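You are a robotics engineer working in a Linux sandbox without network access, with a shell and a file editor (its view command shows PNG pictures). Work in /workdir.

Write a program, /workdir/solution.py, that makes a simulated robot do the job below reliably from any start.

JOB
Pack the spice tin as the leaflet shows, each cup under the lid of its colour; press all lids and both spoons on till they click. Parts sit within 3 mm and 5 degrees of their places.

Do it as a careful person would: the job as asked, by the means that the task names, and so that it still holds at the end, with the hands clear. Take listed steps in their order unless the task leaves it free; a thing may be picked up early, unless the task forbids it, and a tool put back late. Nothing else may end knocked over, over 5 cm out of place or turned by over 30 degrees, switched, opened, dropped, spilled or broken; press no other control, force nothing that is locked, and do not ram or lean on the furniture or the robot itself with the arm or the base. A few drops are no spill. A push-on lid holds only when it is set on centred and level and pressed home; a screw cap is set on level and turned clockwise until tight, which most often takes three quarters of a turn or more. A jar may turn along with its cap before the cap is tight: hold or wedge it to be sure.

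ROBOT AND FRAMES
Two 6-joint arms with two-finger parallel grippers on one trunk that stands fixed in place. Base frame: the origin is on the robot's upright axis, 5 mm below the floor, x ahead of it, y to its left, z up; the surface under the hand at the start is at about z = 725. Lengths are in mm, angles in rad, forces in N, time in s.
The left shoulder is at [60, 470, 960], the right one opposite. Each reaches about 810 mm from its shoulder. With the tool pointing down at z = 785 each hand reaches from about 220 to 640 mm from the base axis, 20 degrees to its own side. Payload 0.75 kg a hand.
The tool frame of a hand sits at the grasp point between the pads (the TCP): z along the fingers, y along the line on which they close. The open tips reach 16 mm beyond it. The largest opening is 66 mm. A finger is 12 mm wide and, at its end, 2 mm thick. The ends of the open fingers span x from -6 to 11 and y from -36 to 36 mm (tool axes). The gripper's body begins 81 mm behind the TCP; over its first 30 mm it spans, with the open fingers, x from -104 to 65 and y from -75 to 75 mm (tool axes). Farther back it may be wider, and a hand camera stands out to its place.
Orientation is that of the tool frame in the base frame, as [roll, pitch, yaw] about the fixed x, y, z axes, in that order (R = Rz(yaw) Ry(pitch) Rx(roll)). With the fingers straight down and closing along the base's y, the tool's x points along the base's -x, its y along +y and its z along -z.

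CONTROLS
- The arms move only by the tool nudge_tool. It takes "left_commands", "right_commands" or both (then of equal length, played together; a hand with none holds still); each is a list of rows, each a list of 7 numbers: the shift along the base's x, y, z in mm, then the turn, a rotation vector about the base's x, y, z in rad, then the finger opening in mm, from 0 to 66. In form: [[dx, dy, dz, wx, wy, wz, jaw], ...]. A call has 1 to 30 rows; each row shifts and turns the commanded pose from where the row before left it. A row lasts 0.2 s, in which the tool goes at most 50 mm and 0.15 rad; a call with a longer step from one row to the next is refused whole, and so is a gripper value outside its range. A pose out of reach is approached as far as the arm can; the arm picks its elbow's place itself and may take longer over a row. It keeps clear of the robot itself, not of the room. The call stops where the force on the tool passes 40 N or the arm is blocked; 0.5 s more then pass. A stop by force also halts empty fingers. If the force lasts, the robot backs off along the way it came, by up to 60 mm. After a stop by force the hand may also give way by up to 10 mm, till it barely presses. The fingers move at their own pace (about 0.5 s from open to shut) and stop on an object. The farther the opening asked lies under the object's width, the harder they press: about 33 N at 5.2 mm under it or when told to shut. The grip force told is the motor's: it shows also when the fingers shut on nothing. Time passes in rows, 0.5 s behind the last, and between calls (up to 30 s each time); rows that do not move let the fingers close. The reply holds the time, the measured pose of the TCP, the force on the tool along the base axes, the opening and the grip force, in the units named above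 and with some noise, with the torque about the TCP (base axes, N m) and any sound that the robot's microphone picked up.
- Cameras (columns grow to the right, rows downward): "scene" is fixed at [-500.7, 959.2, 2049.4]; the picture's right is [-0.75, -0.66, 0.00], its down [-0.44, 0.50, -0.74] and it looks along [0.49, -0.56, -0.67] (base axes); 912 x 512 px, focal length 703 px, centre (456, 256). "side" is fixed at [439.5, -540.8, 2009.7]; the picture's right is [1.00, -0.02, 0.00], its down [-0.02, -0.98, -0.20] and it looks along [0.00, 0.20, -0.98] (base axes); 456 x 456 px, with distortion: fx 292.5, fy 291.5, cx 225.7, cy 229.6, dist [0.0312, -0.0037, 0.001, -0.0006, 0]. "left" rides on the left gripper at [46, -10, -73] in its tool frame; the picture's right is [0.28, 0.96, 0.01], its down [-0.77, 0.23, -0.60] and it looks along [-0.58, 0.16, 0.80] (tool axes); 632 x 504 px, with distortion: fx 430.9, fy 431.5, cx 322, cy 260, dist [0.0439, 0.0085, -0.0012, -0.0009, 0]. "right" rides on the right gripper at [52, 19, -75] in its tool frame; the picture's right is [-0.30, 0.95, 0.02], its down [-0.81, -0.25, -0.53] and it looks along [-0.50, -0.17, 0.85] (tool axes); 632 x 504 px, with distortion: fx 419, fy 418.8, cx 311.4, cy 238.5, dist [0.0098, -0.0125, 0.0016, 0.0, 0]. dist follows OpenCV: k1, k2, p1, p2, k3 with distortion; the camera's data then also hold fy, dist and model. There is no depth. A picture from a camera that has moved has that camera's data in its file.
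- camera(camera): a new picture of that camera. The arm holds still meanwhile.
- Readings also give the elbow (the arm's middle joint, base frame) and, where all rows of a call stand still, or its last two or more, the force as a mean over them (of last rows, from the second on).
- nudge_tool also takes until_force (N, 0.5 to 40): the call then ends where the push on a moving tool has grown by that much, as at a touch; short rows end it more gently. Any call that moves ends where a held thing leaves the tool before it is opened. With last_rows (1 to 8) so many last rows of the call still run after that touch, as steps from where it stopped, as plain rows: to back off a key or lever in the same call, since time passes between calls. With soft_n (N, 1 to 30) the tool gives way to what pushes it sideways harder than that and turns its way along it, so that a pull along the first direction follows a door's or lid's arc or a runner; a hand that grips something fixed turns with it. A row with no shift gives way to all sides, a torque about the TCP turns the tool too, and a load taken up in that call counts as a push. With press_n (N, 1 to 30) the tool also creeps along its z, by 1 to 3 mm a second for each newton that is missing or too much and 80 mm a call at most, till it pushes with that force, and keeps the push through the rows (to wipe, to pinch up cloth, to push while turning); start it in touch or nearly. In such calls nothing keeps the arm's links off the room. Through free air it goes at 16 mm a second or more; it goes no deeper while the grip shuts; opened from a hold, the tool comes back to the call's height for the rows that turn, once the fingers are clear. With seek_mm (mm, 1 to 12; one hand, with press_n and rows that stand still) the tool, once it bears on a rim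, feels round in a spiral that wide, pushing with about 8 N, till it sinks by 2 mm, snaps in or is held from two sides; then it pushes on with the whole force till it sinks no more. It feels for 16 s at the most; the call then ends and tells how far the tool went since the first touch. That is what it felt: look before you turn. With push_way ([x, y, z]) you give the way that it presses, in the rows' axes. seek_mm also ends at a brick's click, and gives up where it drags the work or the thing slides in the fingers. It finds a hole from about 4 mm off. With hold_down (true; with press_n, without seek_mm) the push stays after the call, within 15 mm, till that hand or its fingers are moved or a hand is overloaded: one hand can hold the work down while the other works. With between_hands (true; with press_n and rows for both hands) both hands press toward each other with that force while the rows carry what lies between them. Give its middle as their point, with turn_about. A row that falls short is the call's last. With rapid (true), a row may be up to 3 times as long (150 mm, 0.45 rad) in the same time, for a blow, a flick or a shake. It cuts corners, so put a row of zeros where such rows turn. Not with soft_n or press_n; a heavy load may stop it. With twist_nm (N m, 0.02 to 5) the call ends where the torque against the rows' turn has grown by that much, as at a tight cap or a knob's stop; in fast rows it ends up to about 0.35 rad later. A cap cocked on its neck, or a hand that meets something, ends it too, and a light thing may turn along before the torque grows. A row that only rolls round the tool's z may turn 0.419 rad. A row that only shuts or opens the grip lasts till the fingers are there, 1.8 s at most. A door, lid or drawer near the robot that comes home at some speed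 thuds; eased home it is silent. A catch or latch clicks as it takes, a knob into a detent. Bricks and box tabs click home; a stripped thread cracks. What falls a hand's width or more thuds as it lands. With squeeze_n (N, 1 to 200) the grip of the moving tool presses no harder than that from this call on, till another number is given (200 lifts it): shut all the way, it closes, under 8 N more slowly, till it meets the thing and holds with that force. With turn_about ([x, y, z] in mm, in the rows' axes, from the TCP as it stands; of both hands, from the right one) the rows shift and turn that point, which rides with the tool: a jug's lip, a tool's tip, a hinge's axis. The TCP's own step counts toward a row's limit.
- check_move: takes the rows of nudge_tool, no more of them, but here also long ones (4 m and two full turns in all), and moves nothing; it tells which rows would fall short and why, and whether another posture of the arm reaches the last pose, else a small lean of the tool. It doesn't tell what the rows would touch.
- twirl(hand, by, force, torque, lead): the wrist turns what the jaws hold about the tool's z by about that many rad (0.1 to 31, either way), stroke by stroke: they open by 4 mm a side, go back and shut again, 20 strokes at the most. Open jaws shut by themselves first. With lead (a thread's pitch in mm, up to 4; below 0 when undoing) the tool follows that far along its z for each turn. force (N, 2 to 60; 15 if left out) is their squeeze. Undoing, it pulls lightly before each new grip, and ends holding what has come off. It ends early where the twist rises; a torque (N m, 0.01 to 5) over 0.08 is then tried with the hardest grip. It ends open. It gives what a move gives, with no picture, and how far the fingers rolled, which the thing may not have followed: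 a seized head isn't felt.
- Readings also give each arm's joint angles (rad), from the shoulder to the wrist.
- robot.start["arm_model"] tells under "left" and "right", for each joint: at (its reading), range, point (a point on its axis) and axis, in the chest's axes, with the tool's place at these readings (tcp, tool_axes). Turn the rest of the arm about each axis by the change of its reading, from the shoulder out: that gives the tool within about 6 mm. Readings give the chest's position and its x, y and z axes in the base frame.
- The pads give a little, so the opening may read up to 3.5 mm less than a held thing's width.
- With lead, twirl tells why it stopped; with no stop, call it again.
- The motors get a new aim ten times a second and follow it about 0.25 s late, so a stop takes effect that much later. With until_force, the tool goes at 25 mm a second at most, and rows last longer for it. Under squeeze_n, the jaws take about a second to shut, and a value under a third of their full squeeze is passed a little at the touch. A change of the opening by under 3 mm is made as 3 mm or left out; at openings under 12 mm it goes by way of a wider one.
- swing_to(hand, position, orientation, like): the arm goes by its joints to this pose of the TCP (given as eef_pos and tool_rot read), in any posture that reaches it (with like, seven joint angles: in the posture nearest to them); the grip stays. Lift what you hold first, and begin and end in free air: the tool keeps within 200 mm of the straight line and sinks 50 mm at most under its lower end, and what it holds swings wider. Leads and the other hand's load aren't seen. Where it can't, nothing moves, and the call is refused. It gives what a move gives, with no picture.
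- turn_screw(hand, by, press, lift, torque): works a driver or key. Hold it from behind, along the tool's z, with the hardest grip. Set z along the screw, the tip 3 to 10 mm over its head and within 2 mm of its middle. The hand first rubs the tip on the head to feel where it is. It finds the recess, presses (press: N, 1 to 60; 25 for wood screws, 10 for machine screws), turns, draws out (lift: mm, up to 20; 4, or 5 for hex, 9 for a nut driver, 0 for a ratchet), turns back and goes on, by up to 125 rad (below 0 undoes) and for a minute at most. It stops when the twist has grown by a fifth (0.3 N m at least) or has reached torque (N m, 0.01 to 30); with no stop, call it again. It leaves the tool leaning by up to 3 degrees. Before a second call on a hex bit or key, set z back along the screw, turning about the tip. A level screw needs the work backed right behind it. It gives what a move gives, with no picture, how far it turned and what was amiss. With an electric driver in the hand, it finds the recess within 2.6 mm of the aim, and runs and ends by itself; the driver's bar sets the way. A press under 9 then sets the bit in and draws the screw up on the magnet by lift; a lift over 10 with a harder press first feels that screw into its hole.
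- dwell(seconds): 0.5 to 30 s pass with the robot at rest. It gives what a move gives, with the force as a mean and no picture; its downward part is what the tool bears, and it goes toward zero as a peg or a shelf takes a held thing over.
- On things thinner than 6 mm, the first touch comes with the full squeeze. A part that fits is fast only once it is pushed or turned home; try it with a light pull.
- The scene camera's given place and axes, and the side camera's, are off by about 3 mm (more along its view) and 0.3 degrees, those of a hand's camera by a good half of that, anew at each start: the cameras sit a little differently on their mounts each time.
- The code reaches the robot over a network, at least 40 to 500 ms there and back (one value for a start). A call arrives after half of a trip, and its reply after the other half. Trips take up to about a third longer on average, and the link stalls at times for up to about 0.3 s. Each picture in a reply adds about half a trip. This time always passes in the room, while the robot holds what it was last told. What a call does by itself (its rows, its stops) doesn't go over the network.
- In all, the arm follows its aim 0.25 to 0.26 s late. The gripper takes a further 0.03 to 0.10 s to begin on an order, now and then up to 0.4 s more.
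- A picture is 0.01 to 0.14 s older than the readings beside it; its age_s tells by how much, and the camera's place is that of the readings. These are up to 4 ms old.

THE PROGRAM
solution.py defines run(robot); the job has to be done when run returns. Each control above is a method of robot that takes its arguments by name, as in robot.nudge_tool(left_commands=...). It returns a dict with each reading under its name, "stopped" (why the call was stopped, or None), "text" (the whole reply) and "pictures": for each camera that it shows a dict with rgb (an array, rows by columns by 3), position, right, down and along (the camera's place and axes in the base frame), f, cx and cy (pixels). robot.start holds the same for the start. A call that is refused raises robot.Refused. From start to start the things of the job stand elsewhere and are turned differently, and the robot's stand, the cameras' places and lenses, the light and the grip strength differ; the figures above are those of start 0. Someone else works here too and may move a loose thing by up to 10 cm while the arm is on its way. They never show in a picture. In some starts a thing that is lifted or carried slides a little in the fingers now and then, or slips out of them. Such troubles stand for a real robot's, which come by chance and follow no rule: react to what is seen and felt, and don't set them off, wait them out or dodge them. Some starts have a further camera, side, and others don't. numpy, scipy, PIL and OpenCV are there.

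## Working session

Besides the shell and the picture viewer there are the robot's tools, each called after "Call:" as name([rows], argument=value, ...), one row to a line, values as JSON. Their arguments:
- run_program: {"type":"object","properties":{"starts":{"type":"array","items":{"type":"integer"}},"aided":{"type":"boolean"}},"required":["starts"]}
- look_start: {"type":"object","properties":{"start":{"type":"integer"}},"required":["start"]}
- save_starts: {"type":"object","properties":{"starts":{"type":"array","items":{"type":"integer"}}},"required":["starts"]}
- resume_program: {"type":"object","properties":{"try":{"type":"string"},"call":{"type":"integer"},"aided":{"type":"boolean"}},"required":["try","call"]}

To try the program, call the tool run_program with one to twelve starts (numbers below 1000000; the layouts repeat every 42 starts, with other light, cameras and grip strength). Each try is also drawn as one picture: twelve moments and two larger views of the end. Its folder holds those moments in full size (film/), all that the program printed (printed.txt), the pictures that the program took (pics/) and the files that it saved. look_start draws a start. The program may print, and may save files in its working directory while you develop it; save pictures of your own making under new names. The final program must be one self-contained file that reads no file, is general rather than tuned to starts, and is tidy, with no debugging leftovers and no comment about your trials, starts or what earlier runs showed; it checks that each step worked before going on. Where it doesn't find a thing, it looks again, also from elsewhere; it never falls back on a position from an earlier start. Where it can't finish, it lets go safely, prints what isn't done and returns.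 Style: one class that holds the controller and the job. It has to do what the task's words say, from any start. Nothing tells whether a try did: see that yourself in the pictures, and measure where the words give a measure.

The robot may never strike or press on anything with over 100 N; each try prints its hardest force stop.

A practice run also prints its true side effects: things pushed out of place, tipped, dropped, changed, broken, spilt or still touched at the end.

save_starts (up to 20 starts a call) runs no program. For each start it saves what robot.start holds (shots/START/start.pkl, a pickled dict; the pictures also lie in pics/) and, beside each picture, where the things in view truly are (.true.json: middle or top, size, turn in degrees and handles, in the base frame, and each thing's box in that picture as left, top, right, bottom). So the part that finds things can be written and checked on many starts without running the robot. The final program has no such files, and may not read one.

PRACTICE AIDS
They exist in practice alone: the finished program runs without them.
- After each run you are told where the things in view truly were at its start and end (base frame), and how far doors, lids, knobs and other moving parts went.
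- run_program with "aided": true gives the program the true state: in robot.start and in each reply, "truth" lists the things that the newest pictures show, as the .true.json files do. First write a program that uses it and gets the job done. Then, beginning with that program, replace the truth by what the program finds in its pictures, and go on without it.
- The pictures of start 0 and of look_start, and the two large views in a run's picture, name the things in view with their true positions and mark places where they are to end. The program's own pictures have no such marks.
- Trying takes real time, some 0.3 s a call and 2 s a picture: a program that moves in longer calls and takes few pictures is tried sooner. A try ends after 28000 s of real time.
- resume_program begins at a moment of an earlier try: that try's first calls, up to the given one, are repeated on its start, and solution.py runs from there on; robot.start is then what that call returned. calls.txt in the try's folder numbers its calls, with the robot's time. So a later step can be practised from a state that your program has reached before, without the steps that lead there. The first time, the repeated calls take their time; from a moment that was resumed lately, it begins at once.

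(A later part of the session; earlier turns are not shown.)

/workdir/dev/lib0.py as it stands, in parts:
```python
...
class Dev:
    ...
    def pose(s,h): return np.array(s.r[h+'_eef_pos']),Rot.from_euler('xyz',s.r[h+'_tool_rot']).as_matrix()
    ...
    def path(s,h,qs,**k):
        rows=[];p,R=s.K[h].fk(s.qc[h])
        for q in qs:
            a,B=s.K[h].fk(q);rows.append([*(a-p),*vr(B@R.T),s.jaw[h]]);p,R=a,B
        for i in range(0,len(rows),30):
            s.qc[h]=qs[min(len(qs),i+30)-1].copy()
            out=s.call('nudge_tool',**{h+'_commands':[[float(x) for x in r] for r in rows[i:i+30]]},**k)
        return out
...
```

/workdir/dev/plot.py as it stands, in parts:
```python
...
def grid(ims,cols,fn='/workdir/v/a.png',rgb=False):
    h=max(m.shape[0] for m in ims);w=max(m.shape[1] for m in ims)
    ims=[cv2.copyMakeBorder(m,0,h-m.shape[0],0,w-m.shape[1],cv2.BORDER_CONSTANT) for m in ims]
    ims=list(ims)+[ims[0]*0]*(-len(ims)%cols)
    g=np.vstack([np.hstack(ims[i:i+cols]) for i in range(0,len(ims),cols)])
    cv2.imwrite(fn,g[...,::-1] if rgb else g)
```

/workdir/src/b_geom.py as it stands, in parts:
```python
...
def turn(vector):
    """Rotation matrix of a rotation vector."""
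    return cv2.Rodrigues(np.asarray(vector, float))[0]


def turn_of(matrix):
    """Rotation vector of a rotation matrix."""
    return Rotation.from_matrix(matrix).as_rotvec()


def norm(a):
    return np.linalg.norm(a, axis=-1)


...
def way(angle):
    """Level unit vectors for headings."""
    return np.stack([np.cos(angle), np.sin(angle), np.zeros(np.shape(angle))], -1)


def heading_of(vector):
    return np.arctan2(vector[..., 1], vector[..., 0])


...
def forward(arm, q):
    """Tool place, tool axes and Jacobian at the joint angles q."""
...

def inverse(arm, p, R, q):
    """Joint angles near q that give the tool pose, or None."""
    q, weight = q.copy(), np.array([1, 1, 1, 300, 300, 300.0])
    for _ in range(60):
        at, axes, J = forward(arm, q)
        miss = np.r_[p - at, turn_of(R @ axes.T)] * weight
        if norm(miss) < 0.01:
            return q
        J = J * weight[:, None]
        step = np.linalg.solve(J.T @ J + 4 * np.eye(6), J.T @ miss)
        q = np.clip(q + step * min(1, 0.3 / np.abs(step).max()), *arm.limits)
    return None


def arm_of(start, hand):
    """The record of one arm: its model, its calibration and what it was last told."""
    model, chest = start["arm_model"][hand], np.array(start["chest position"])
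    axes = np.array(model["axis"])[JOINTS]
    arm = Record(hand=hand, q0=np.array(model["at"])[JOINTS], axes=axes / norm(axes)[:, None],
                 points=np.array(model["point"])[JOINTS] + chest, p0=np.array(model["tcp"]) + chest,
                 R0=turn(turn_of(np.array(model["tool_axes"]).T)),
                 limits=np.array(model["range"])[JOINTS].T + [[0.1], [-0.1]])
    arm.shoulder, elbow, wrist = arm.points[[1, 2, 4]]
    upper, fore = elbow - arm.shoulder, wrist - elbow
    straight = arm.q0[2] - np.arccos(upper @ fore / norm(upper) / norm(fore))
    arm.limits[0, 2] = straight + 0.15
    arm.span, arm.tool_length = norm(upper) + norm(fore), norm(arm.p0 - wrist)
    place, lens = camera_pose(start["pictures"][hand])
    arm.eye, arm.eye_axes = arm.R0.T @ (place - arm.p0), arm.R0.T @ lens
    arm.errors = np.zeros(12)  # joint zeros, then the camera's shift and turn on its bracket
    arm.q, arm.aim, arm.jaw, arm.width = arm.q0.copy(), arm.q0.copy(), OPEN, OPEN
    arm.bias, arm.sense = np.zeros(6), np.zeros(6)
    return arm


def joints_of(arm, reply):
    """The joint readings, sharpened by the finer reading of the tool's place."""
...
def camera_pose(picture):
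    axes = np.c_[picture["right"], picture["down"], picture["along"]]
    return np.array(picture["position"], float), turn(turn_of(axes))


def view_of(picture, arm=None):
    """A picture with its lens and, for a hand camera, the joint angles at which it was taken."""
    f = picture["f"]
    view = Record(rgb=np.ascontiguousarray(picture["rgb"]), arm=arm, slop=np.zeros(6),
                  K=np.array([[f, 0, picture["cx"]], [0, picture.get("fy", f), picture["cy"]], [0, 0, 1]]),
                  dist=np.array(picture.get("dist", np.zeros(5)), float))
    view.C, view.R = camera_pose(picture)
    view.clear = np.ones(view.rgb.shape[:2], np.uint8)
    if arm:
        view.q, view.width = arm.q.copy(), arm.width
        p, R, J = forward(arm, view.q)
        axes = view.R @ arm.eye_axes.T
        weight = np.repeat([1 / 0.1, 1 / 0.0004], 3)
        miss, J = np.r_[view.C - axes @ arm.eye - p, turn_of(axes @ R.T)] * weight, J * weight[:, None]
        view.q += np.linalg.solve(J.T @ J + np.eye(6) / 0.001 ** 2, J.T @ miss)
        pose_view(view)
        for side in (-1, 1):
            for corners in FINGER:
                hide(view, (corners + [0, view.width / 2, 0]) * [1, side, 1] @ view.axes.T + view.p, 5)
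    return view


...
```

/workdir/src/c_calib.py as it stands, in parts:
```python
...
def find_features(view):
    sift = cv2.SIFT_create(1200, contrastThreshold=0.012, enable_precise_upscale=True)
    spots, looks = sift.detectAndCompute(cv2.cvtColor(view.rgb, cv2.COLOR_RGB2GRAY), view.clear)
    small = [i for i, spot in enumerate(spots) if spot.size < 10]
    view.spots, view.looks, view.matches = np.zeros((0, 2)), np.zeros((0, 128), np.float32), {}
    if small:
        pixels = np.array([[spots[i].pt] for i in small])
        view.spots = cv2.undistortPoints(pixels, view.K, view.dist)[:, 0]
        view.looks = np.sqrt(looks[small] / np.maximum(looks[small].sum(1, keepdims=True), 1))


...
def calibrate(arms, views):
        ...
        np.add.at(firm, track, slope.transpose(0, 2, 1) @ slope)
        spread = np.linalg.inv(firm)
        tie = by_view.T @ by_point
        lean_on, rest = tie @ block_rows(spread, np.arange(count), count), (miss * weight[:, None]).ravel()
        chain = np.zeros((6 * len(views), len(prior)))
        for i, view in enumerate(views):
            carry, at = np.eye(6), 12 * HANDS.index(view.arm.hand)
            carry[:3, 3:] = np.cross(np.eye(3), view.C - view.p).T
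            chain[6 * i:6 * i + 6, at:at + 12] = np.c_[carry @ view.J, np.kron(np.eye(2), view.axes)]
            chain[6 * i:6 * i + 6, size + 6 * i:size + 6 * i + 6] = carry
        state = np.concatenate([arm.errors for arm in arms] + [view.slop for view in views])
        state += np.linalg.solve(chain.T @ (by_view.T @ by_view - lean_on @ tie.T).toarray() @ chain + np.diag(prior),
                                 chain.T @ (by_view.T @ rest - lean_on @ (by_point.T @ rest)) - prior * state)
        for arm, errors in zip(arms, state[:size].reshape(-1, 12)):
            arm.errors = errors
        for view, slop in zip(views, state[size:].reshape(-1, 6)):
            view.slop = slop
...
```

View /workdir/v/a.png

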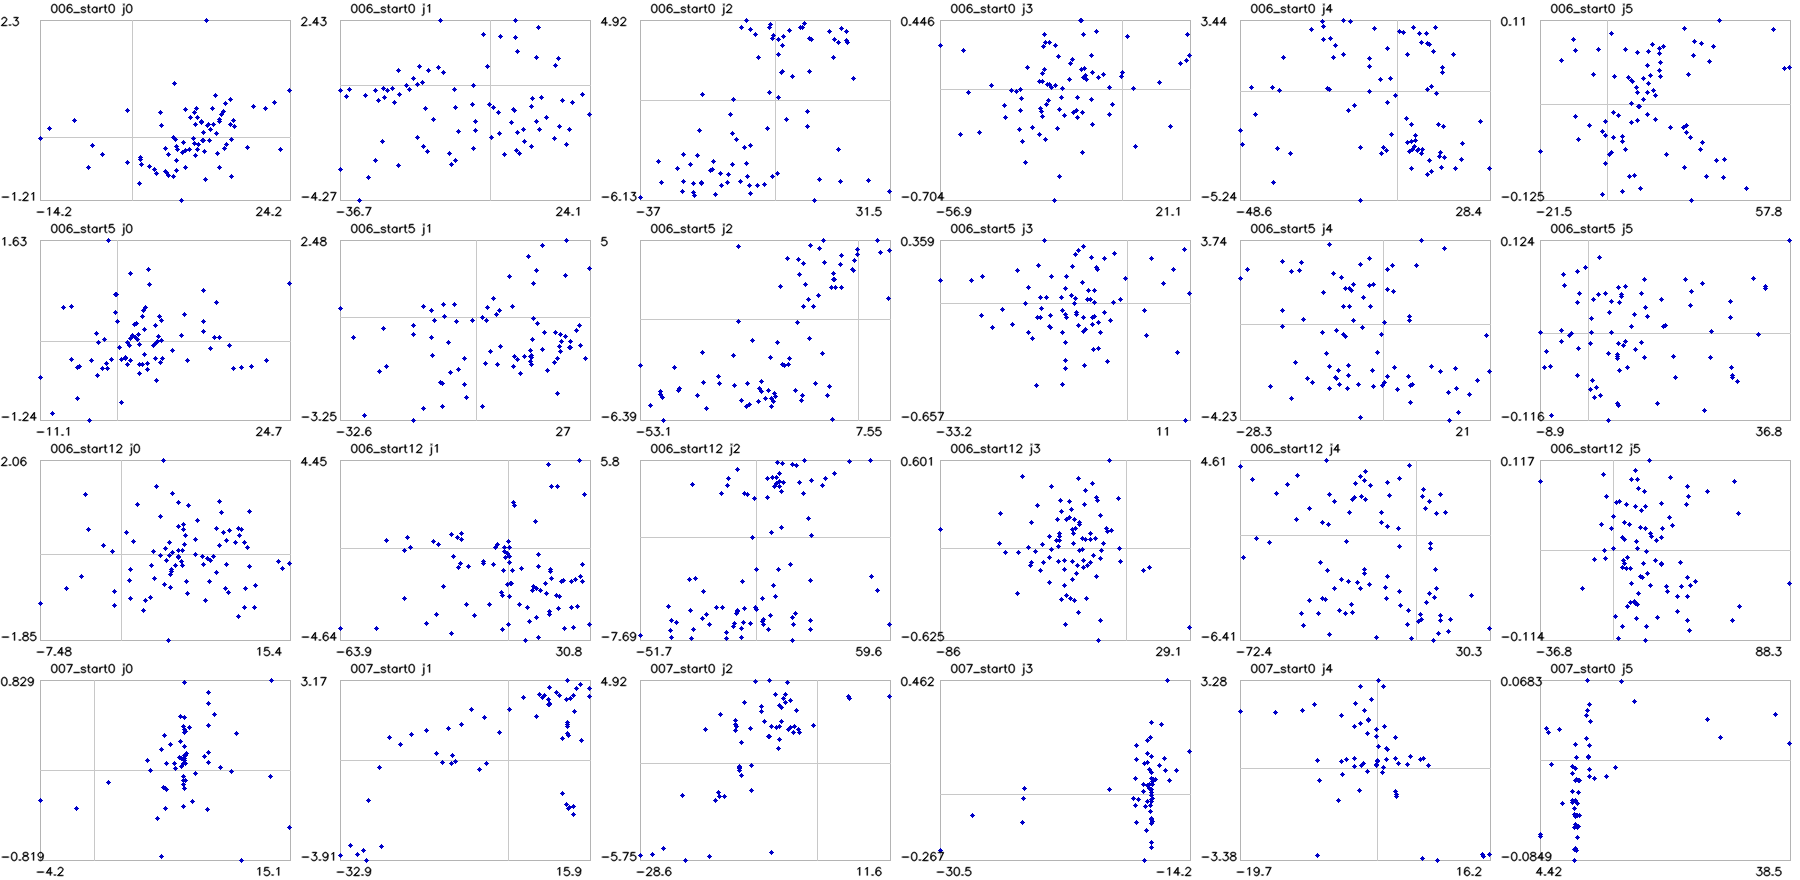

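```bash
cd /workdir && cp -r src dev/src_v0 && cat > src/a_head.py <<'EOF'
"""Packs the spice tin with two soft arms that are guided by their hand cameras."""
from types import SimpleNamespace as Record

import cv2
import numpy as np
from scipy import sparse
from scipy.optimize import linear_sum_assignment
from scipy.sparse.csgraph import connected_components
from scipy.spatial import cKDTree
from scipy.spatial.transform import Rotation

HANDS = ("right", "left")
JOINTS = [0, 1, 3, 4, 5, 6]  # the readings list a seventh joint that cannot move
UP = np.array([0.0, 0.0, 1.0])
OPEN = 66.0
TIP = np.array([3.0, 0.0, 16.5])  # the point between the fingertips, in tool axes
# Sections of a finger: z, its edges in x, and its faces in y from half the opening.
FINGER = np.array([[16.5, -2.0, 8.0, 0.15, 2.3], [-38.5, -21.5, 19.3, 5.5, 25.5],
                   [-49.0, -25.5, 30.0, 6.5, 27.5], [-61.0, -29.0, 30.0, 7.0, 28.0]])
EOF
python - <<'EOF'
s=open('/workdir/src/b_geom.py').read()
a=s.index('def inverse');b=s.index('def arm_of')
s=s[:a]+'''def inverse(arm, p, R, seed, any_heading=False):
    """Joint angles near the seed that come closest to the tool pose."""
    q, weight = seed.copy(), np.array([1, 1, 1, 300, 300, 0.0 if any_heading else 150.0])
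    for _ in range(80):
        at, axes, J = forward(arm, q)
        rest = R @ axes.T
        miss = np.r_[p - at, rest[2, 1], -rest[2, 0], np.arctan2(rest[1, 0] - rest[0, 1], rest[0, 0] + rest[1, 1])]
        J = J * weight[:, None]
        step = np.linalg.solve(J.T @ J + 30 * np.eye(6), J.T @ (miss * weight) + 5 * (seed - q))
        q = np.clip(q + step / max(1, np.abs(step).max() / 0.25), *arm.limits)
        if norm(step) < 1e-4:
            break
    return q


'''+s[b:]
a=s.index('def view_of')
s=s[:a]+'''def view_of(picture, arm):
    """A hand's picture, freed of distortion, with the joint angles at which it was taken."""
    f, rgb = picture["f"], np.ascontiguousarray(picture["rgb"])
    K = np.array([[f, 0, picture["cx"]], [0, picture.get("fy", f), picture["cy"]], [0, 0, 1]], float)
    maps = cv2.initUndistortRectifyMap(K, np.array(picture.get("dist", np.zeros(5)), float), None, K,
                                       rgb.shape[1::-1], cv2.CV_32FC1)
    inside = np.pad(np.ones(np.subtract(rgb.shape[:2], 6), np.uint8), 3)
    view = Record(rgb=cv2.remap(rgb, *maps, cv2.INTER_CUBIC, borderMode=cv2.BORDER_REPLICATE).astype(np.float32),
                  clear=cv2.remap(inside, *maps, cv2.INTER_NEAREST) & inside,
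                  K=K, arm=arm, slop=np.zeros(6), q=arm.q.copy(), width=arm.width)
    place, lens = camera_pose(picture)
    p, R, J = forward(arm, view.q)
    axes = lens @ arm.eye_axes.T
    weight = np.repeat([1 / 0.1, 1 / 0.0004], 3)
    miss, J = np.r_[place - axes @ arm.eye - p, turn_of(axes @ R.T)] * weight, J * weight[:, None]
    view.q += np.linalg.solve(J.T @ J + np.eye(6) / 0.001 ** 2, J.T @ miss)
    pose_view(view)
    return view


def pose_view(view):
    """Puts the tool and the camera of a view where the calibration says that they were."""
    arm = view.arm
    p, axes, view.J = forward(arm, view.q + arm.errors[:6])
    view.p, view.axes = p + view.slop[:3], turn(view.slop[3:]) @ axes
    eye, lens = bracket(arm)
    view.C, view.R = view.p + view.axes @ eye, view.axes @ lens


def bracket(arm):
    """The calibrated place and axes of a hand's camera in its tool frame."""
    twist = turn(arm.errors[9:])
    return twist @ (arm.eye + arm.eye_shift) + arm.errors[6:9], twist @ arm.eye_axes


def project(view, points):
    local = (points - view.C) @ view.R @ view.K.T
    return np.clip(local[..., :2] / np.maximum(local[..., 2:], 1.0), -20000, 20000)


def hide(view, corners, margin):
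    """Marks what a convex body covers in a view as not to be looked at."""
    hull = cv2.convexHull(project(view, corners).round().astype(np.int32))
    cv2.fillConvexPoly(view.clear, hull, 0)
    cv2.polylines(view.clear, [hull], True, 0, 2 * margin + 1)


def finger_corners(opening):
    """Corners by finger, section and corner, in tool axes."""
    return np.array([[[(x, side * (y + opening / 2), cut[0]) for x in cut[1:3] for y in cut[3:]]
                      for cut in FINGER] for side in (-1, 1)])


def hide_fingers(view, margin):
    for finger in finger_corners(view.width) @ view.axes.T + view.p:
        for i in range(len(finger) - 1):
            hide(view, np.vstack(finger[i:i + 2]), margin)


def sample(view, pixels):
    """Colours at a grid of pixels, and which of them are in sight."""
    pixels = pixels.astype(np.float32)
    return (cv2.remap(view.rgb, pixels, None, cv2.INTER_LINEAR, borderMode=cv2.BORDER_REPLICATE),
            cv2.remap(view.clear, pixels, None, cv2.INTER_NEAREST) > 0)
'''
s=s.replace('''    arm.q, arm.aim, arm.jaw, arm.width = arm.q0.copy(), arm.q0.copy(), OPEN, OPEN
    arm.bias, arm.sense = np.zeros(6), np.zeros(6)
''','''    arm.eye_shift = np.zeros(3)
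    arm.q, arm.aim, arm.sense = arm.q0.copy(), arm.q0.copy(), np.zeros(6)
    arm.jaw, arm.width, arm.load, arm.parked = OPEN, OPEN, None, False
''')
open('/workdir/src/b_geom.py','w').write(s)
s=open('/workdir/src/c_calib.py').read()
s=s.replace("cv2.cvtColor(view.rgb, cv2.COLOR_RGB2GRAY), view.clear)","view.rgb.mean(2).astype(np.uint8), view.clear)")
s=s.replace('''        pixels = np.array([[spots[i].pt] for i in small])
        view.spots = cv2.undistortPoints(pixels, view.K, view.dist)[:, 0]
''','''        view.spots = (np.array([spots[i].pt for i in small]) - view.K[:2, 2]) / np.diag(view.K)[:2]
''')
s=s.replace("np.c_[carry @ view.J, np.kron(np.eye(2), view.axes)]","carry @ np.c_[view.J, np.kron(np.eye(2), view.axes)]")
open('/workdir/src/c_calib.py','w').write(s)
EOF
cat > src/d_vision.py <<'EOF'


# ---------------------------------------------------------------- outlines
# An outline has one row for each point of an edge: place, tangent, and the depth of the side below it.
# Where that side faces the camera, its lower edge is the one that stands out.

def ring(radius, height, side=0.0, x=0.0):
    angles = np.linspace(0, 2 * np.pi, int(14 * np.sqrt(radius)), endpoint=False)
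    return np.c_[radius * way(angles) + [x, 0, height], way(angles + np.pi / 2), np.full(len(angles), side)]


def line(a, b, side=0.0, pitch=2.0):
    a, along = np.array(a, float), np.subtract(b, a)
    count = max(1, int(norm(along) / pitch))
    shares = (np.arange(count)[:, None] + 0.5) / count
    return np.c_[a + shares * along, np.tile(np.r_[along / norm(along), side], (count, 1))]


def box(x0, x1, y0, y1, height, side=0.0, pitch=2.0):
    corners = [(x0, y0, height), (x1, y0, height), (x1, y1, height), (x0, y1, height)]
    return np.vstack([line(corners[i - 1], corners[i], side, pitch) for i in range(4)])


def edge_profiles(view, outline, thing, reach, tin):
    """Edge strength across a thing's outline, and how its points move with the thing's pose and size."""
    offsets, tangents = thing.size * outline[:, :3] @ thing.axes.T, outline[:, 3:6] @ thing.axes.T
    facing = (np.cross(tangents, thing.axes[:, 2]) * (view.C - thing.at - offsets)).sum(1) > 0
    offsets = offsets - np.outer(facing * outline[:, 6] * thing.size, thing.axes[:, 2])
    points = thing.at + offsets
    across = np.cross(points - view.C, tangents)
    across /= norm(across)[:, None]
    pixels = project(view, points)
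    normal = (project(view, points + 0.1 * tangents) - pixels) @ [[0, 1], [-1, 0]]
    normal /= norm(normal)[:, None] + 1e-9
    across *= ((project(view, points + 0.1 * across) - pixels) * normal).sum(1, keepdims=True) / 0.1
    colours, seen = sample(view, pixels[:, None] + np.arange(-2 * reach, 2 * reach + 1)[:, None] / 2 * normal[:, None])
    strength = norm(cv2.filter2D(colours, -1, np.array([[-1, -2, -2, 0, 2, 2, 1]]) / 9)) * seen
    use = seen[:, 2 * reach]
    if tin is not None:
        rise = np.maximum(tin.at[2] + tin.kind.height * tin.size - points[:, 2:], 0) / (view.C[2] - points[:, 2:])
        use &= norm((points + rise * (view.C - points) - tin.at)[:, :2]) < BORE * tin.size - 0.5
    slope = np.c_[across, np.cross(offsets, across), (across * offsets).sum(1)]
    return strength[use], slope[use]


def fit(views, thing, slack, outline=None, tin=None):
    """Moves a thing onto its edges in the views. slack: how far its place, turn and size may be off.

    Returns the share of its visible outline that lies on edges, and how many outlines' worth was visible.
    """
    outline = thing.kind.outline if outline is None else outline
    slack, state, random = np.array(slack, float), np.zeros(7), np.random.default_rng(0)
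    at, axes, size, reach = thing.at, thing.axes, thing.size, 24
    steps = np.arange(-2 * reach, 2 * reach + 1) / 2
    for spread, blur in ((1.0, 2.0), (0.45, 1.2), (0.2, 0.7), (0, 1.5), (0, 1.0), (0, 0.7), (0, 0.6)):
        strength, slope = map(np.vstack, zip(*[edge_profiles(view, outline, thing, reach, tin) for view in views]))
        if len(slope) < 12:
            return 0.0, 0.0
        each, slope = np.arange(len(slope)), slope * slack
        stands_out = strength / (cv2.blur(strength, (19, 1)) + 2.0)
        if spread:
            tries = np.vstack([np.zeros(7), spread * random.normal(size=(1200, 7))])
            index = np.clip(2 * (tries @ slope.T + reach) + 0.5, 0, 4 * reach).astype(int)
            score = cv2.GaussianBlur(stands_out, (0, 1), 2 * blur)[each, index].mean(1)
            state += tries[np.argmax(score - 0.004 * ((state + tries) ** 2).sum(1))]
        else:
            below, above = np.roll(strength, 1, 1), np.roll(strength, -1, 1)
            peaks = stands_out * (strength > below) * (strength >= above)
            best = np.argmax(peaks * np.exp(-0.5 * (steps / 1.5 / blur) ** 2), 1)
            miss = steps[best] + (0.25 * (above - below) / (np.abs(2 * strength - below - above) + 1e-6))[each, best]
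            weight = np.minimum(peaks[each, best], 1.5) ** 2 / (1 + (miss / blur) ** 2) ** 2 / 2
            state += np.linalg.solve(slope.T * weight @ slope + np.eye(7), slope.T @ (weight * miss) - state)
        change = state * slack
        thing.at, thing.axes, thing.size = at + change[:3], turn(change[3:6]) @ axes, size * (1 + change[6])
    return np.mean((np.abs(miss) < 1) & (peaks[each, best] > 0.9)), len(slope) / len(outline)


def from_above(views, middle, half, step, heading=0.0):
    """Each view's colours and weights on a level grid whose columns run toward heading."""
    count = 2 * int(half / step) + 1
    span = step * np.c_[way(heading), way(heading + np.pi / 2)]
    corner, cells = middle - span.sum(1) * (count // 2), np.arange(count, dtype=np.float32)
    for view in views:
        H, flags = view.K @ view.R.T @ np.c_[span, corner - view.C], cv2.WARP_INVERSE_MAP
        seen = cv2.warpPerspective(view.clear, H, (count, count), flags=flags | cv2.INTER_NEAREST)
        seen = cv2.erode(seen, np.ones((3, 3))) * (H[2, 0] * cells + H[2, 1] * cells[:, None] + H[2, 2] > 0)
        if seen.any():
            u, v, height = np.r_[(view.C - corner) @ span / step, view.C[2] - middle[2]].astype(np.float32)
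            apart = (cells * step - u) ** 2 + (cells[:, None] * step - v) ** 2 + height ** 2
            yield (cv2.warpPerspective(view.rgb, H, (count, count), flags=flags | cv2.INTER_LINEAR),
                   seen * (height ** 2 / apart) ** 2 * 300 / height)


def edge_field(views, middle, half, step, heading=0.0):
    """Edges on a level grid, with their doubled angles as two layers; a third tells what is in sight."""
    total = np.zeros((2 * int(half / step) + 1,) * 2 + (3,), np.float32)
    for colours, weight in from_above(views, middle, half, step, heading):
        gx, gy = (cv2.Sobel(colours, -1, *order, scale=1 / 8) for order in ((1, 0), (0, 1)))
        xx, yy, xy = (cv2.transform(a * b, np.ones((1, 3))) for a, b in ((gx, gx), (gy, gy), (gx, gy)))
        share = weight / (xx + yy + 0.5 * cv2.blur(xx + yy, (5, 5)) + 9)
        total += cv2.merge([(xx - yy) * share, 2 * xy * share, weight])
    return total / (total[..., 2:] + 0.02)


def scan(field, outline, step, headings=(0.0,)):
    """For each cell of a field, how well an outline fits there, and at which heading."""
    best, which, half = np.full(field.shape[:2], -1.0), np.zeros(field.shape[:2]), int(norm(outline[:, :2]).max() / step) + 2
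    for heading in headings:
        kernel, angles = np.zeros((2 * half + 1, 2 * half + 1, 3), np.float32), 2 * (heading_of(outline[:, 3:]) + heading)
        column, row, _ = (outline[:, :3] @ turn(UP * heading).T / step + half).round().astype(int).T
        np.add.at(kernel, (row, column), np.c_[-np.cos(angles), -np.sin(angles), np.ones(len(angles))] / len(angles))
        a, b, seen = (cv2.filter2D(field[..., i], -1, kernel[..., i], borderType=cv2.BORDER_CONSTANT) for i in range(3))
        score = (a + b) / np.sqrt(np.maximum(seen, 0.3))
        which[score > best] = heading
        best = np.maximum(best, score)
    return best, which


def detect(views, kind, size, middle, half, count=1):
    """The likeliest places for things of a kind that stand at the height of middle, best first."""
    step, top, found = kind.step, middle + UP * kind.mark[0, 2] * size, []
    score, heading = scan(edge_field(views, top, half + kind.radius, step), kind.mark * size, step, kind.headings)
    cells = (np.arange(len(score)) - len(score) // 2) * step
    score[np.hypot(cells, cells[:, None]) > half] = -1
    for _ in range(count):
        row, column = np.unravel_index(score.argmax(), score.shape)
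        found.append(Record(kind=kind, size=size, at=middle + [cells[column], cells[row], 0],
                            axes=turn(UP * heading[row, column]), score=score[row, column]))
        score[np.hypot(cells - cells[column], cells[:, None] - cells[row]) < 0.7 * kind.radius] = -1
    return [thing for thing in found if thing.score > 0.1]


def colour_of(views, thing):
    """Logarithm of a thing's colour, from the views that look most steeply at it."""
    spots = thing.at + thing.size * thing.kind.patch[:, :3] @ thing.axes.T
    steep = sorted(views, key=lambda view: (thing.at[2] - view.C[2]) / norm(thing.at - view.C))
    colours = np.vstack([colour[seen] for colour, seen in (sample(view, project(view, spots[None])) for view in steep)])
    return np.log(np.median(colours[:3 * len(spots)], 0) + 15) if len(colours) else np.zeros(3)
EOF
cat > src/e_parts.py <<'EOF'


# ---------------------------------------------------------------- the parts at their usual size
# outline: all edges that are fitted; mark: the level edges that are searched for; patch: where the colour is read.

BORE = 83.5
TIN = Record(radius=86.5, height=58.0, step=2.0, headings=[0.0], mark=ring(86.0, 58.0),
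             outline=np.vstack([ring(86.5, 58.0), ring(BORE, 58.0)]))
CUP = Record(radius=26.9, height=36.0, step=1.0, headings=[0.0], mark=ring(24.0, 36.0), patch=ring(9.0, 27.0),
             outline=np.vstack([ring(24.0, 36.0), ring(26.9, 36.0)]))
LID = Record(radius=26.5, height=19.0, step=1.0, headings=[0.0], mark=ring(26.7, 6.0), patch=ring(20.0, 7.0),
             outline=np.vstack([ring(26.5, 7.0, 2.0), ring(6.3, 18.5)]))
CLIPS = np.vstack([box(-7, 7, y - 1.5, y + 1.5, 18.0, 4.0) for y in (-56, -44, 44, 56)])
GLASS = Record(radius=91.0, height=35.0, step=2.0, headings=[0.0], mark=np.vstack([ring(73, 14), ring(88.5, 14)]),
               outline=np.vstack([ring(73.0, 14.0), ring(88.0, 14.0), ring(12.0, 33.5, 19.5), CLIPS]))
SPOON_EDGES = np.vstack([box(-38, 12, -4, 4, 6.0), ring(12.0, 9.0, x=22.0), ring(9.5, 9.0, x=22.0)])
SPOON = Record(radius=38.0, height=9.0, step=1.0, headings=np.arange(0, 2 * np.pi, np.pi / 45),
               mark=SPOON_EDGES, outline=SPOON_EDGES, patch=line((-35, 0, 6), (8, 0, 6)))
EOF
cat > dev/off.py <<'EOF'
import sys,pickle,glob,time,copy;sys.path.insert(0,'/workdir/dev')
import numpy as np
np.set_printoptions(precision=2,suppress=True,linewidth=200)
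from plot import *
for f in sorted(glob.glob('/workdir/src/*.py')): exec(compile(open(f).read(),f,'exec'))
def load6(st):
    L=pickle.load(open(f'/workdir/runs/006_start{st}/log.pkl','rb'));S=L[0][2]
    arms={h:arm_of(S,h) for h in HANDS};V=[]
    errs,pts=pickle.load(open(f'/workdir/v/cal{st}.pkl','rb'))
    for h,e in zip(HANDS,errs):
        a=arms[h];a.errors=e.copy();a.errors[6:9]+=a.eye-turn(e[9:])@a.eye
    T={}
    for i,e in enumerate(L[1:]):
        n,k,r=e[:3]
        if n=='camera':
            h=k['camera']
            if h not in arms or (st==0 and i<52): continue
            v=view_of(r['pictures'][h],arms[h]);hide_fingers(v,3);T.update({t['name']:t for t in r.get('truth',[])});v.call=i+1;V.append(v)
        elif 'left_eef_pos' in r:
            for h,a in arms.items(): a.q=joints_of(a,r);a.width=r[h+'_gripper_width']
    return T,arms,V
def draw(v,things,k=1,outline=None):
    im=cv2.resize((v.rgb*(0.6+0.4*v.clear[...,None])).clip(0,255).astype(np.uint8),None,fx=k,fy=k,interpolation=cv2.INTER_CUBIC)
    for t in things:
        o=t.kind.outline if outline is None else outline
        P=t.at+t.size*o[:,:3]@t.axes.T
        f=(np.cross(o[:,3:6]@t.axes.T,t.axes[:,2])*(v.C-P)).sum(1)>0
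        for u in project(v,P-np.outer(f*o[:,6]*t.size,t.axes[:,2])): cv2.circle(im,tuple((((u+.5)*k-.5)*8).round().astype(int)),7,(0,255,255),-1,cv2.LINE_AA,3)
    return im
def crop(v,t,n=380,outline=None):
    u=project(v,t.at+UP*t.kind.height/2);r=1.3*t.kind.radius*v.K[0,0]/((t.at-v.C)@v.R[:,2]);k=n/2/r
    w=copy.copy(v);M=np.array([[k,0,n/2-k*u[0]],[0,k,n/2-k*u[1]],[0,0,1]]);w.K=M@v.K
    w.rgb=cv2.warpAffine(v.rgb,M[:2],(n,n),flags=cv2.INTER_CUBIC);w.clear=cv2.warpAffine(v.clear,M[:2],(n,n))
    return draw(w,[t],outline=outline)
EOF
cat > dev/t1.py <<'EOF'
exec(open('/workdir/dev/off.py').read())
ims=[]
for st in (0,5,12):
    T,arms,V=load6(st);s=T['round spice tin']['size'][0]/173
    def near(c,h,n=12): return sorted([v for v in V if v.arm.hand==h and sample(v,project(v,(c+20*way(np.arange(12)))[None]))[1].mean()>.8],key=lambda v:norm(v.C-c))[:n]
    for name,kind,h in (('round spice tin',TIN,'right'),('salt cup',CUP,'right'),('chilli cup',CUP,'right'),('white cup lid',LID,'left'),('red cup lid',LID,'left'),('glass tin lid',GLASS,'left')):
        c=np.r_[T[name]['centre'][:2],T[name]['foot_top_z'][0]];VV=near(c,h);t0=time.time()
        t=detect(VV,kind,s,c,25)[0];t1=time.time()
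        if kind is GLASS: t.axes=turn(UP*np.radians(T[name]['yaw']+90))
        q=fit(VV,t,[1,1,2,0,0,.01,.01]);print(st,name,round(t.score,2),t.at-c,round(t.size/s,4),np.array(q),round(t1-t0,2),round(time.time()-t1,2))
        if st==0: ims.append(crop(VV[0],t))
    g=t;VV=[v for v in V if norm((v.C-g.at)[:2])<260][:50]
    for t in detect(VV,SPOON,s,g.at+[-90,0,0],130,3):
        W=near(t.at,'left')+near(t.at,'right');q=fit(W,t,[1,1,.1,0,0,.03,0]) if W else 0;print('spoon',t.score,t.at,q,len(W))
        if t.score>.25: ims+=[crop(w,t) for w in W[:2]]
grid(ims,5,rgb=True)
EOF
python dev/t1.py
```

```text
0 round spice tin 0.6 [6.21 2.44 1.25] 0.9955 [0.7 8. ] 0.02 0.28
0 salt cup 0.63 [7.38 2.02 0.35] 1.0026 [0.86 9.23] 0.01 0.13
0 chilli cup 0.79 [7.25 2.82 0.65] 1.0016 [ 0.83 11.36] 0.01 0.17
0 white cup lid 0.72 [5.19 1.59 2.19] 0.9973 [ 0.77 11.89] 0.01 0.13
0 red cup lid 0.73 [5.88 1.27 2.03] 0.9903 [ 0.84 11.42] 0.01 0.12
0 glass tin lid 0.68 [6.43 2.45 0.94] 1.0002 [0.88 8.99] 0.02 0.46
spoon 0.574607789516449 [382.21 157.32 730.05] (np.float64(0.5481099656357389), 3.9060402684563758) 4
spoon 0.49228304624557495 [363.68  60.45 730.06] (np.float64(0.4190260475651189), 5.926174496644295) 6
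spoon 0.46008339524269104 [363.78 178.18 730.  ] (np.float64(0.5), 2.0) 2
5 round spice tin 0.62 [-9.51  2.29 -2.  ] 0.9947 [0.85 5.28] 0.02 0.24
5 salt cup 0.65 [-6.75  2.68 -1.6 ] 0.9979 [ 0.84 11.64] 0.01 0.13
5 chilli cup 0.76 [-7.81  1.81 -1.49] 0.9991 [ 0.78 10.66] 0.01 0.14
5 white cup lid 0.69 [-12.33   2.76  -1.86] 0.9929 [ 0.85 11.82] 0.01 0.11
5 red cup lid 0.71 [-12.24   3.06  -2.68] 0.998 [ 0.81 11.56] 0.02 0.11
5 glass tin lid 0.56 [-10.8    3.07  -2.38] 1.0002 [0.79 8.65] 0.02 0.32
spoon 0.5993930101394653 [333.25 205.26 713.08] (np.float64(0.5137130801687764), 19.08724832214765) 20
spoon 0.5292932391166687 [318.14 309.72 712.88] (np.float64(0.5959475566150179), 16.892617449664428) 17
spoon 0.4021330177783966 [308.28 347.81 712.9 ] (np.float64(0.4502495840266223), 20.16778523489933) 22
12 round spice tin 0.51 [ 0.33 -4.42 -0.57] 0.9928 [0.81 6.64] 0.02 0.27
12 salt cup 0.66 [-0.22 -3.38 -1.47] 1.0027 [ 0.82 11.26] 0.01 0.17
12 chilli cup 0.67 [-0.06 -4.38 -2.23] 0.9982 [0.91 9.54] 0.01 0.16
12 white cup lid 0.77 [ 4.9  -4.24  0.11] 0.9953 [ 0.71 11.9 ] 0.01 0.16
12 red cup lid 0.76 [ 5.11 -4.54 -0.09] 0.9962 [ 0.8 11.5] 0.02 0.15
12 glass tin lid 0.67 [ 2.12 -3.51 -0.71] 0.9997 [0.82 7.86] 0.02 0.37
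spoon 0.5941898822784424 [422.24 279.99 726.42] (np.float64(0.38602520045819017), 11.718120805369127) 12
spoon 0.5915707945823669 [406.44 146.33 726.52] (np.float64(0.5453972257250945), 10.644295302013424) 11
spoon 0.4359874725341797 [404.6  314.03 726.3 ] (np.float64(0.28808158062460165), 10.53020134228188) 11
```

View /workdir/v/a.png

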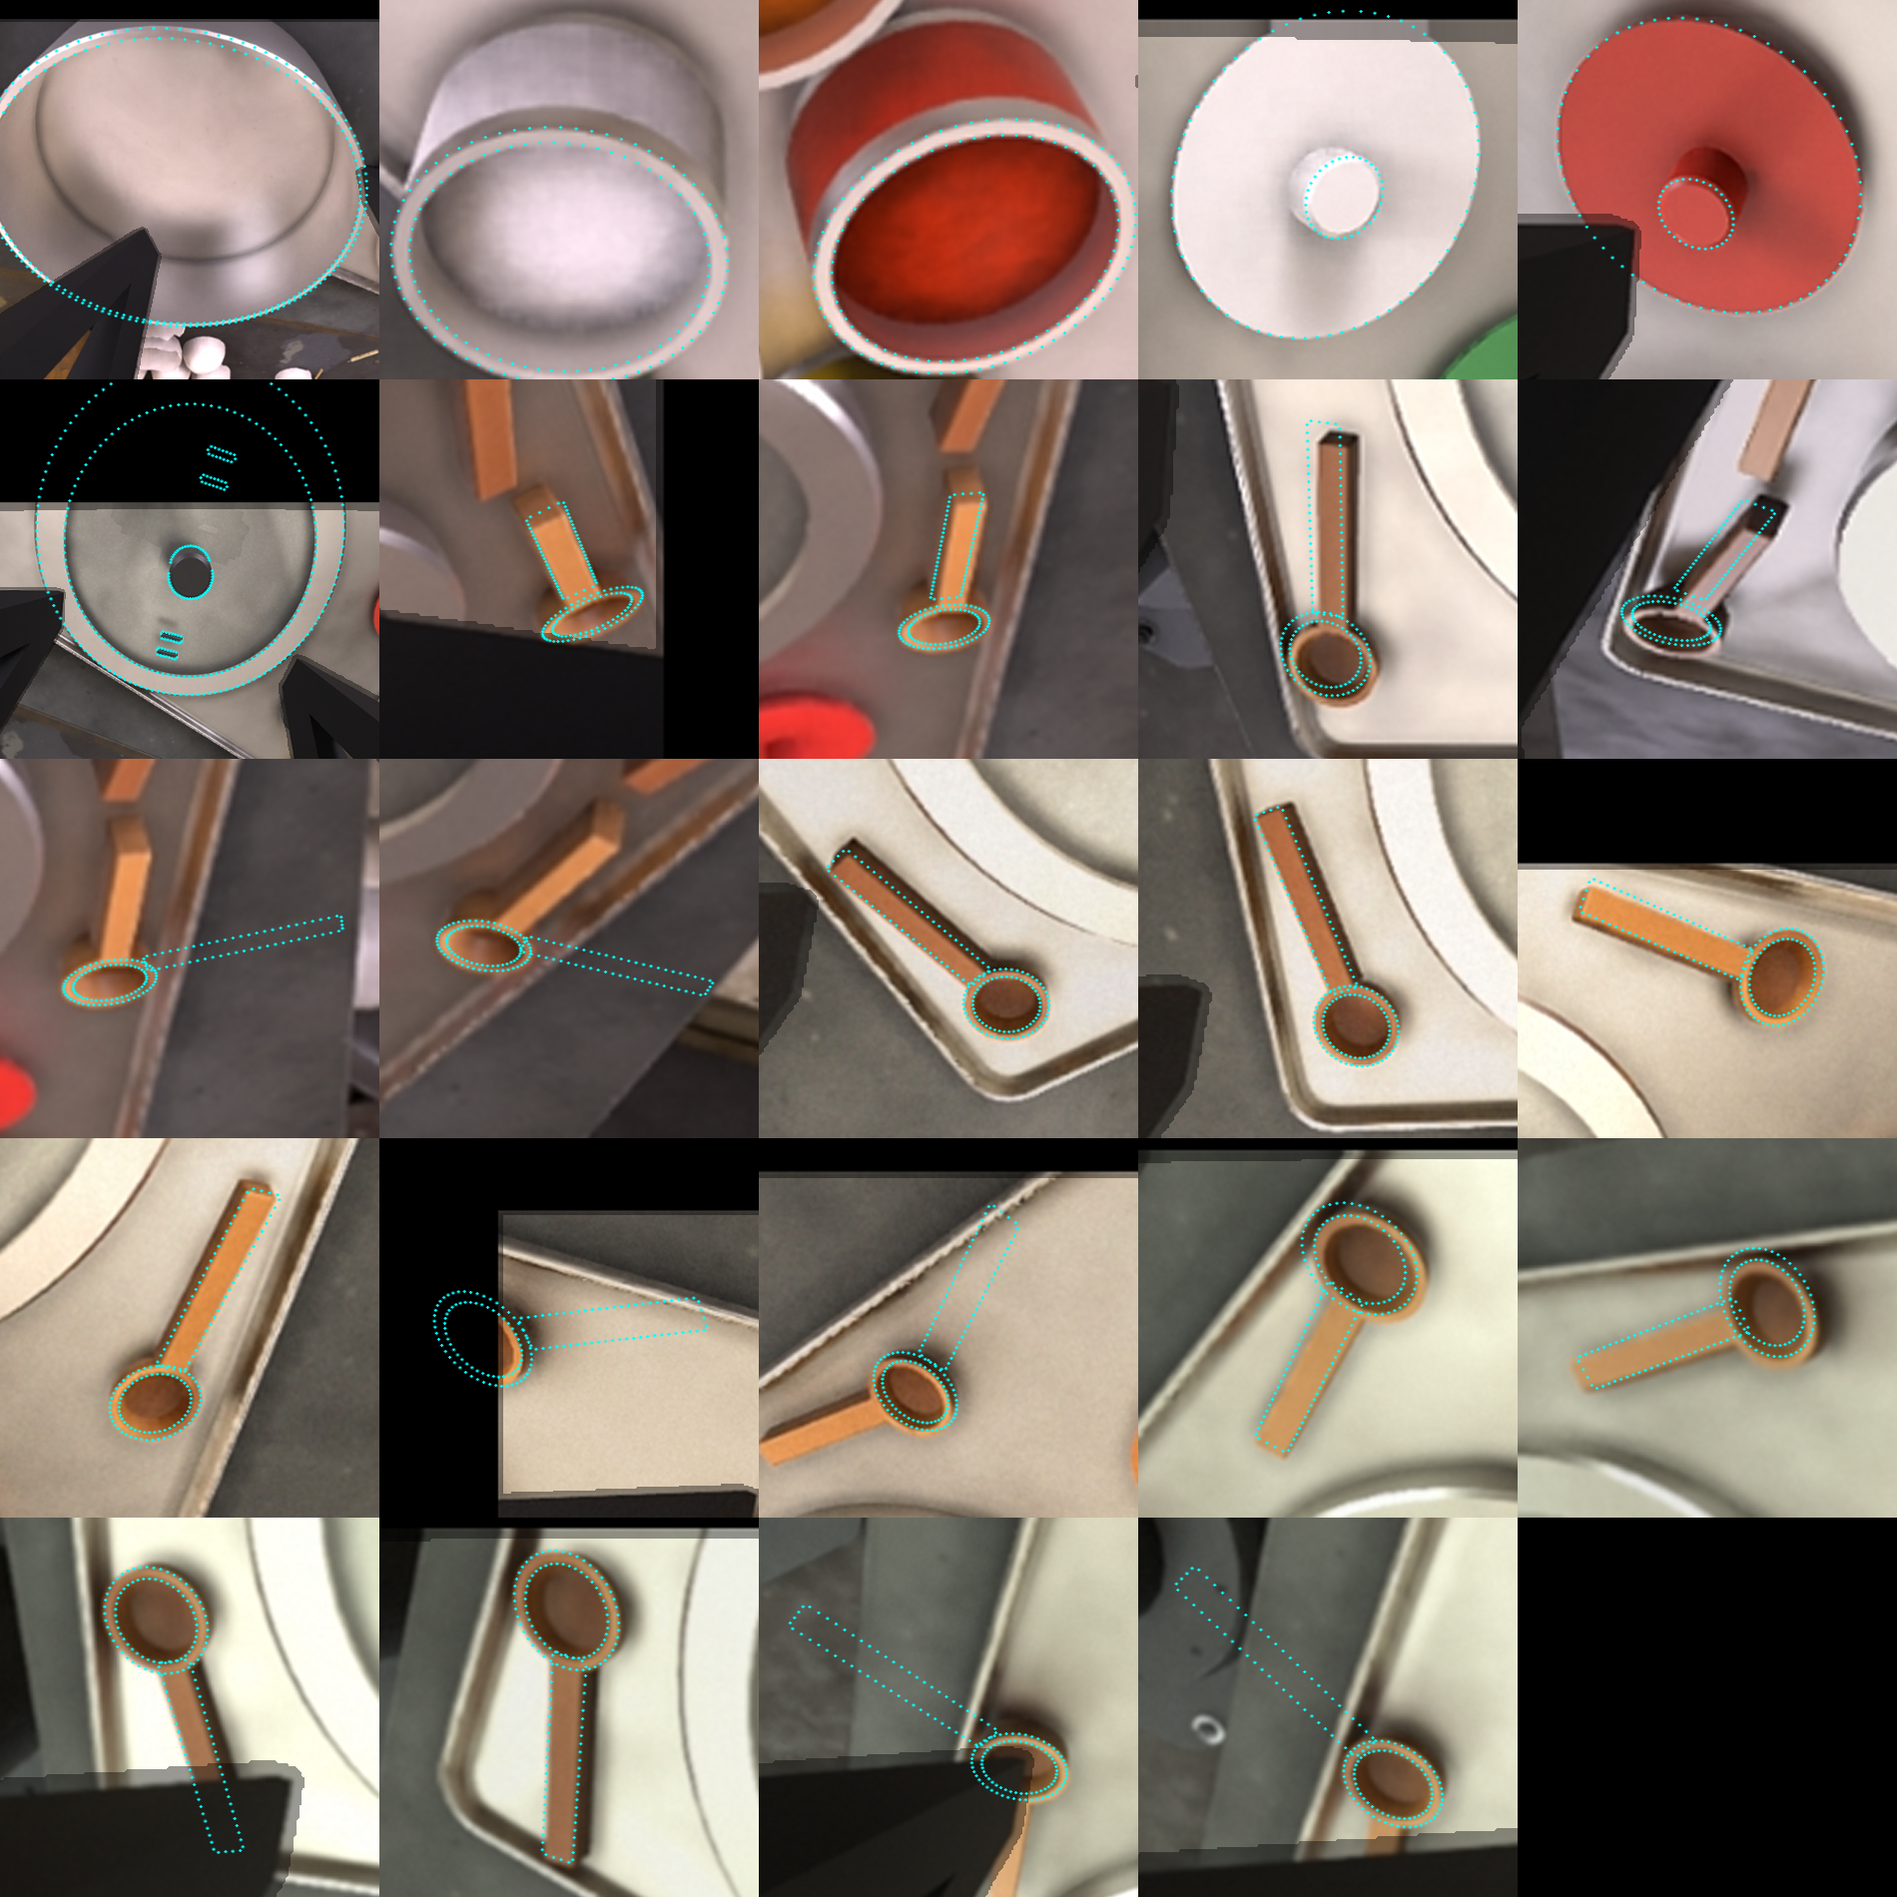

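```bash
cd /workdir && cat > dev/t2.py <<'EOF'
exec(open('/workdir/dev/off.py').read())
from scipy.optimize import least_squares
def ring_(r,h,side=0,x=0,n=60,a0=0):
    a=np.linspace(-np.pi+a0,np.pi-a0,n);return np.c_[r*way(a)+[x,0,h],way(a+np.pi/2),np.full(n,side)]
def line_(a,b,side=0,n=20):
    a=np.array(a,float);d=b-a;return np.c_[a+np.linspace(.1,.9,n)[:,None]*d,np.tile(np.r_[d/norm(d),side],(n,1))]
def spoon(p):
    R,r,H,L,w,h=p
    return np.vstack([ring_(R,H,x=22),ring_(r,H,x=22),line_((-L,-w,h),(9,-w,h)),line_((9,w,h),(-L,w,h)),line_((-L,w,h),(-L,-w,h),n=10)])
def glass(p):
    r0,r1,rk,hk,y0,y1,w,l,h=p
    return np.vstack([ring_(r0,14),ring_(r1,14),ring_(rk,hk,hk-14)]+[line_(c[i-1],c[i],h-14,6) for y in (-y1,-y0,y0,y1) for c in [[(-l,y-w,h),(l,y-w,h),(l,y+w,h),(-l,y+w,h)]] for i in range(4)])
M={'spoon':(spoon,[12,10,12,38,4,7.5]),'tin':(lambda p:np.vstack([ring_(p[0],p[1]),ring_(p[2],p[3])]),[86.3,58,83.3,58]),
 'cup':(lambda p:np.vstack([ring_(p[0],p[1]),ring_(p[2],p[3])]),[24,36,26.9,36]),
 'lid':(lambda p:np.vstack([ring_(p[0],p[1],p[2]),ring_(p[3],p[4])]),[26.5,7,2,6.3,18.5]),'glass':(glass,[73,88,12,33.5,44,56,1.5,7,18])}
def pix(v,o,t):
    P=t.at+t.size*o[:,:3]@t.axes.T;T=o[:,3:6]@t.axes.T
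    f=(np.cross(T,UP)*(v.C-P)).sum(1)>0;P=P-np.outer(f*o[:,6]*t.size,UP)
    u=project(v,P);n=(project(v,P+.1*T)-u)@[[0,1],[-1,0]];return u,n/(norm(n)[:,None]+1e-9)
def shape(name,VV,t):
    F,p=M[name];x=np.r_[p,0,0,0.]
    def th(x): return Record(at=t.at+[x[-3],x[-2],0],axes=turn(UP*x[-1]/50)@t.axes,size=t.size)
    for sg in (3,2,1.5,1,1):
        ob=[]
        for v in VV:
            u,n=pix(v,F(x[:-3]),th(x));o=np.arange(-8,8.1,.25);c,ok=sample(v,u[:,None]+o[:,None]*n[:,None])
            e=norm(np.gradient(cv2.GaussianBlur(c,(0,1),2.5),axis=1));pk=e*(e>np.roll(e,1,1))*(e>=np.roll(e,-1,1));b=(np.minimum(pk,2.5)*np.exp(-.5*(o/sg)**2)).argmax(1)
            ob.append((u+o[b][:,None]*n,n*(ok.all(1)*np.minimum(pk[np.arange(len(b)),b]/2,1))[:,None]))
        x=least_squares(lambda x:np.concatenate([((pix(v,o_,th(x))[0]-u)*n).sum(1) for o_ in [F(x[:-3])] for v,(u,n) in zip(VV,ob)]+[x[-1:]*.5]),x,loss='cauchy',f_scale=.4,max_nfev=15).x
    print('  ',name,x[:-3])
for st in (0,5,12):
    T,arms,V=load6(st);s=T['round spice tin']['size'][0]/173
    def near(c,h,n=12): return sorted([v for v in V if v.arm.hand in h and sample(v,project(v,(c+20*way(np.arange(12)))[None]))[1].mean()>.8],key=lambda v:norm(v.C-c))[:n]
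    def get(name,kind,h):
        c=np.r_[T[name]['centre'][:2],T[name]['foot_top_z'][0]];VV=near(c,h,16)
        t=detect(VV,kind,s,c,25)[0]
        if kind is GLASS: t.axes=turn(UP*np.radians(T[name]['yaw']+90))
        fit(VV,t,[1,1,2,0,0,.01,0]);return VV,t
    VV,g=get('glass tin lid',GLASS,'left');print(st,s);shape('glass',VV,g)
    for nm,name,kind,h,dz in (('tin','round spice tin',TIN,'left right',-4),('cup','masala cup',CUP,'right',0),('lid','red cup lid',LID,'left',0),('lid','yellow cup lid',LID,'left',0)):
        VV,t=get(name,kind,h);t.at[2]=g.at[2]+dz;shape(nm,VV,t)
    VV=[v for v in V if norm((v.C-g.at)[:2])<260][:50]
    for t in detect(VV,SPOON,s,g.at+[-90,0,2.5],130,2): t.at[2]=g.at[2];shape('spoon',near(t.at,'left right'),t)
EOF
time python dev/t2.py
```

```text
0 1.0
   glass [73.09 88.09 11.81 33.77 43.74 55.43  1.42  6.67 18.63]
   tin [85.58 58.13 83.28 57.9 ]
   cup [24.14 35.47 26.82 35.44]
   lid [26.47  7.56  0.21  6.45 18.52]
   lid [26.35  9.08  2.45  6.27 19.2 ]
   spoon [12.26  9.3  12.07 47.33  3.76 11.63]
   spoon [10.82 10.79 12.34 36.25  3.71 11.55]
5 0.930635838150289
   glass [73.   88.14 11.83 33.6  43.74 55.45  1.38  6.7  18.36]
   tin [86.02 57.72 83.14 58.15]
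   cup [24.01 36.77 26.76 36.84]
   lid [26.53  6.86 -0.12  6.24 17.84]
   lid [26.48  7.17  0.33  6.37 18.04]
   spoon [11.97  9.67 11.34 37.99  3.61  9.61]
   spoon [10.77 10.77 11.48 38.96  3.63 11.55]
12 1.0520231213872833
   glass [73.   88.24 11.75 33.69 43.75 55.45  1.3   6.65 18.35]
   tin [85.51 57.89 83.21 57.7 ]
   cup [24.09 34.91 26.84 34.96]
   lid [26.41  7.97  1.49  6.29 18.51]
   lid [26.42  7.82  0.67  6.24 18.36]
   spoon [11.85  9.64 12.96 41.53  3.91 13.74]
   spoon [12.01  9.54 11.97 43.81  3.67  9.94]
real	0m33.078s
user	0m53.057s
sys	0m3.039s
```

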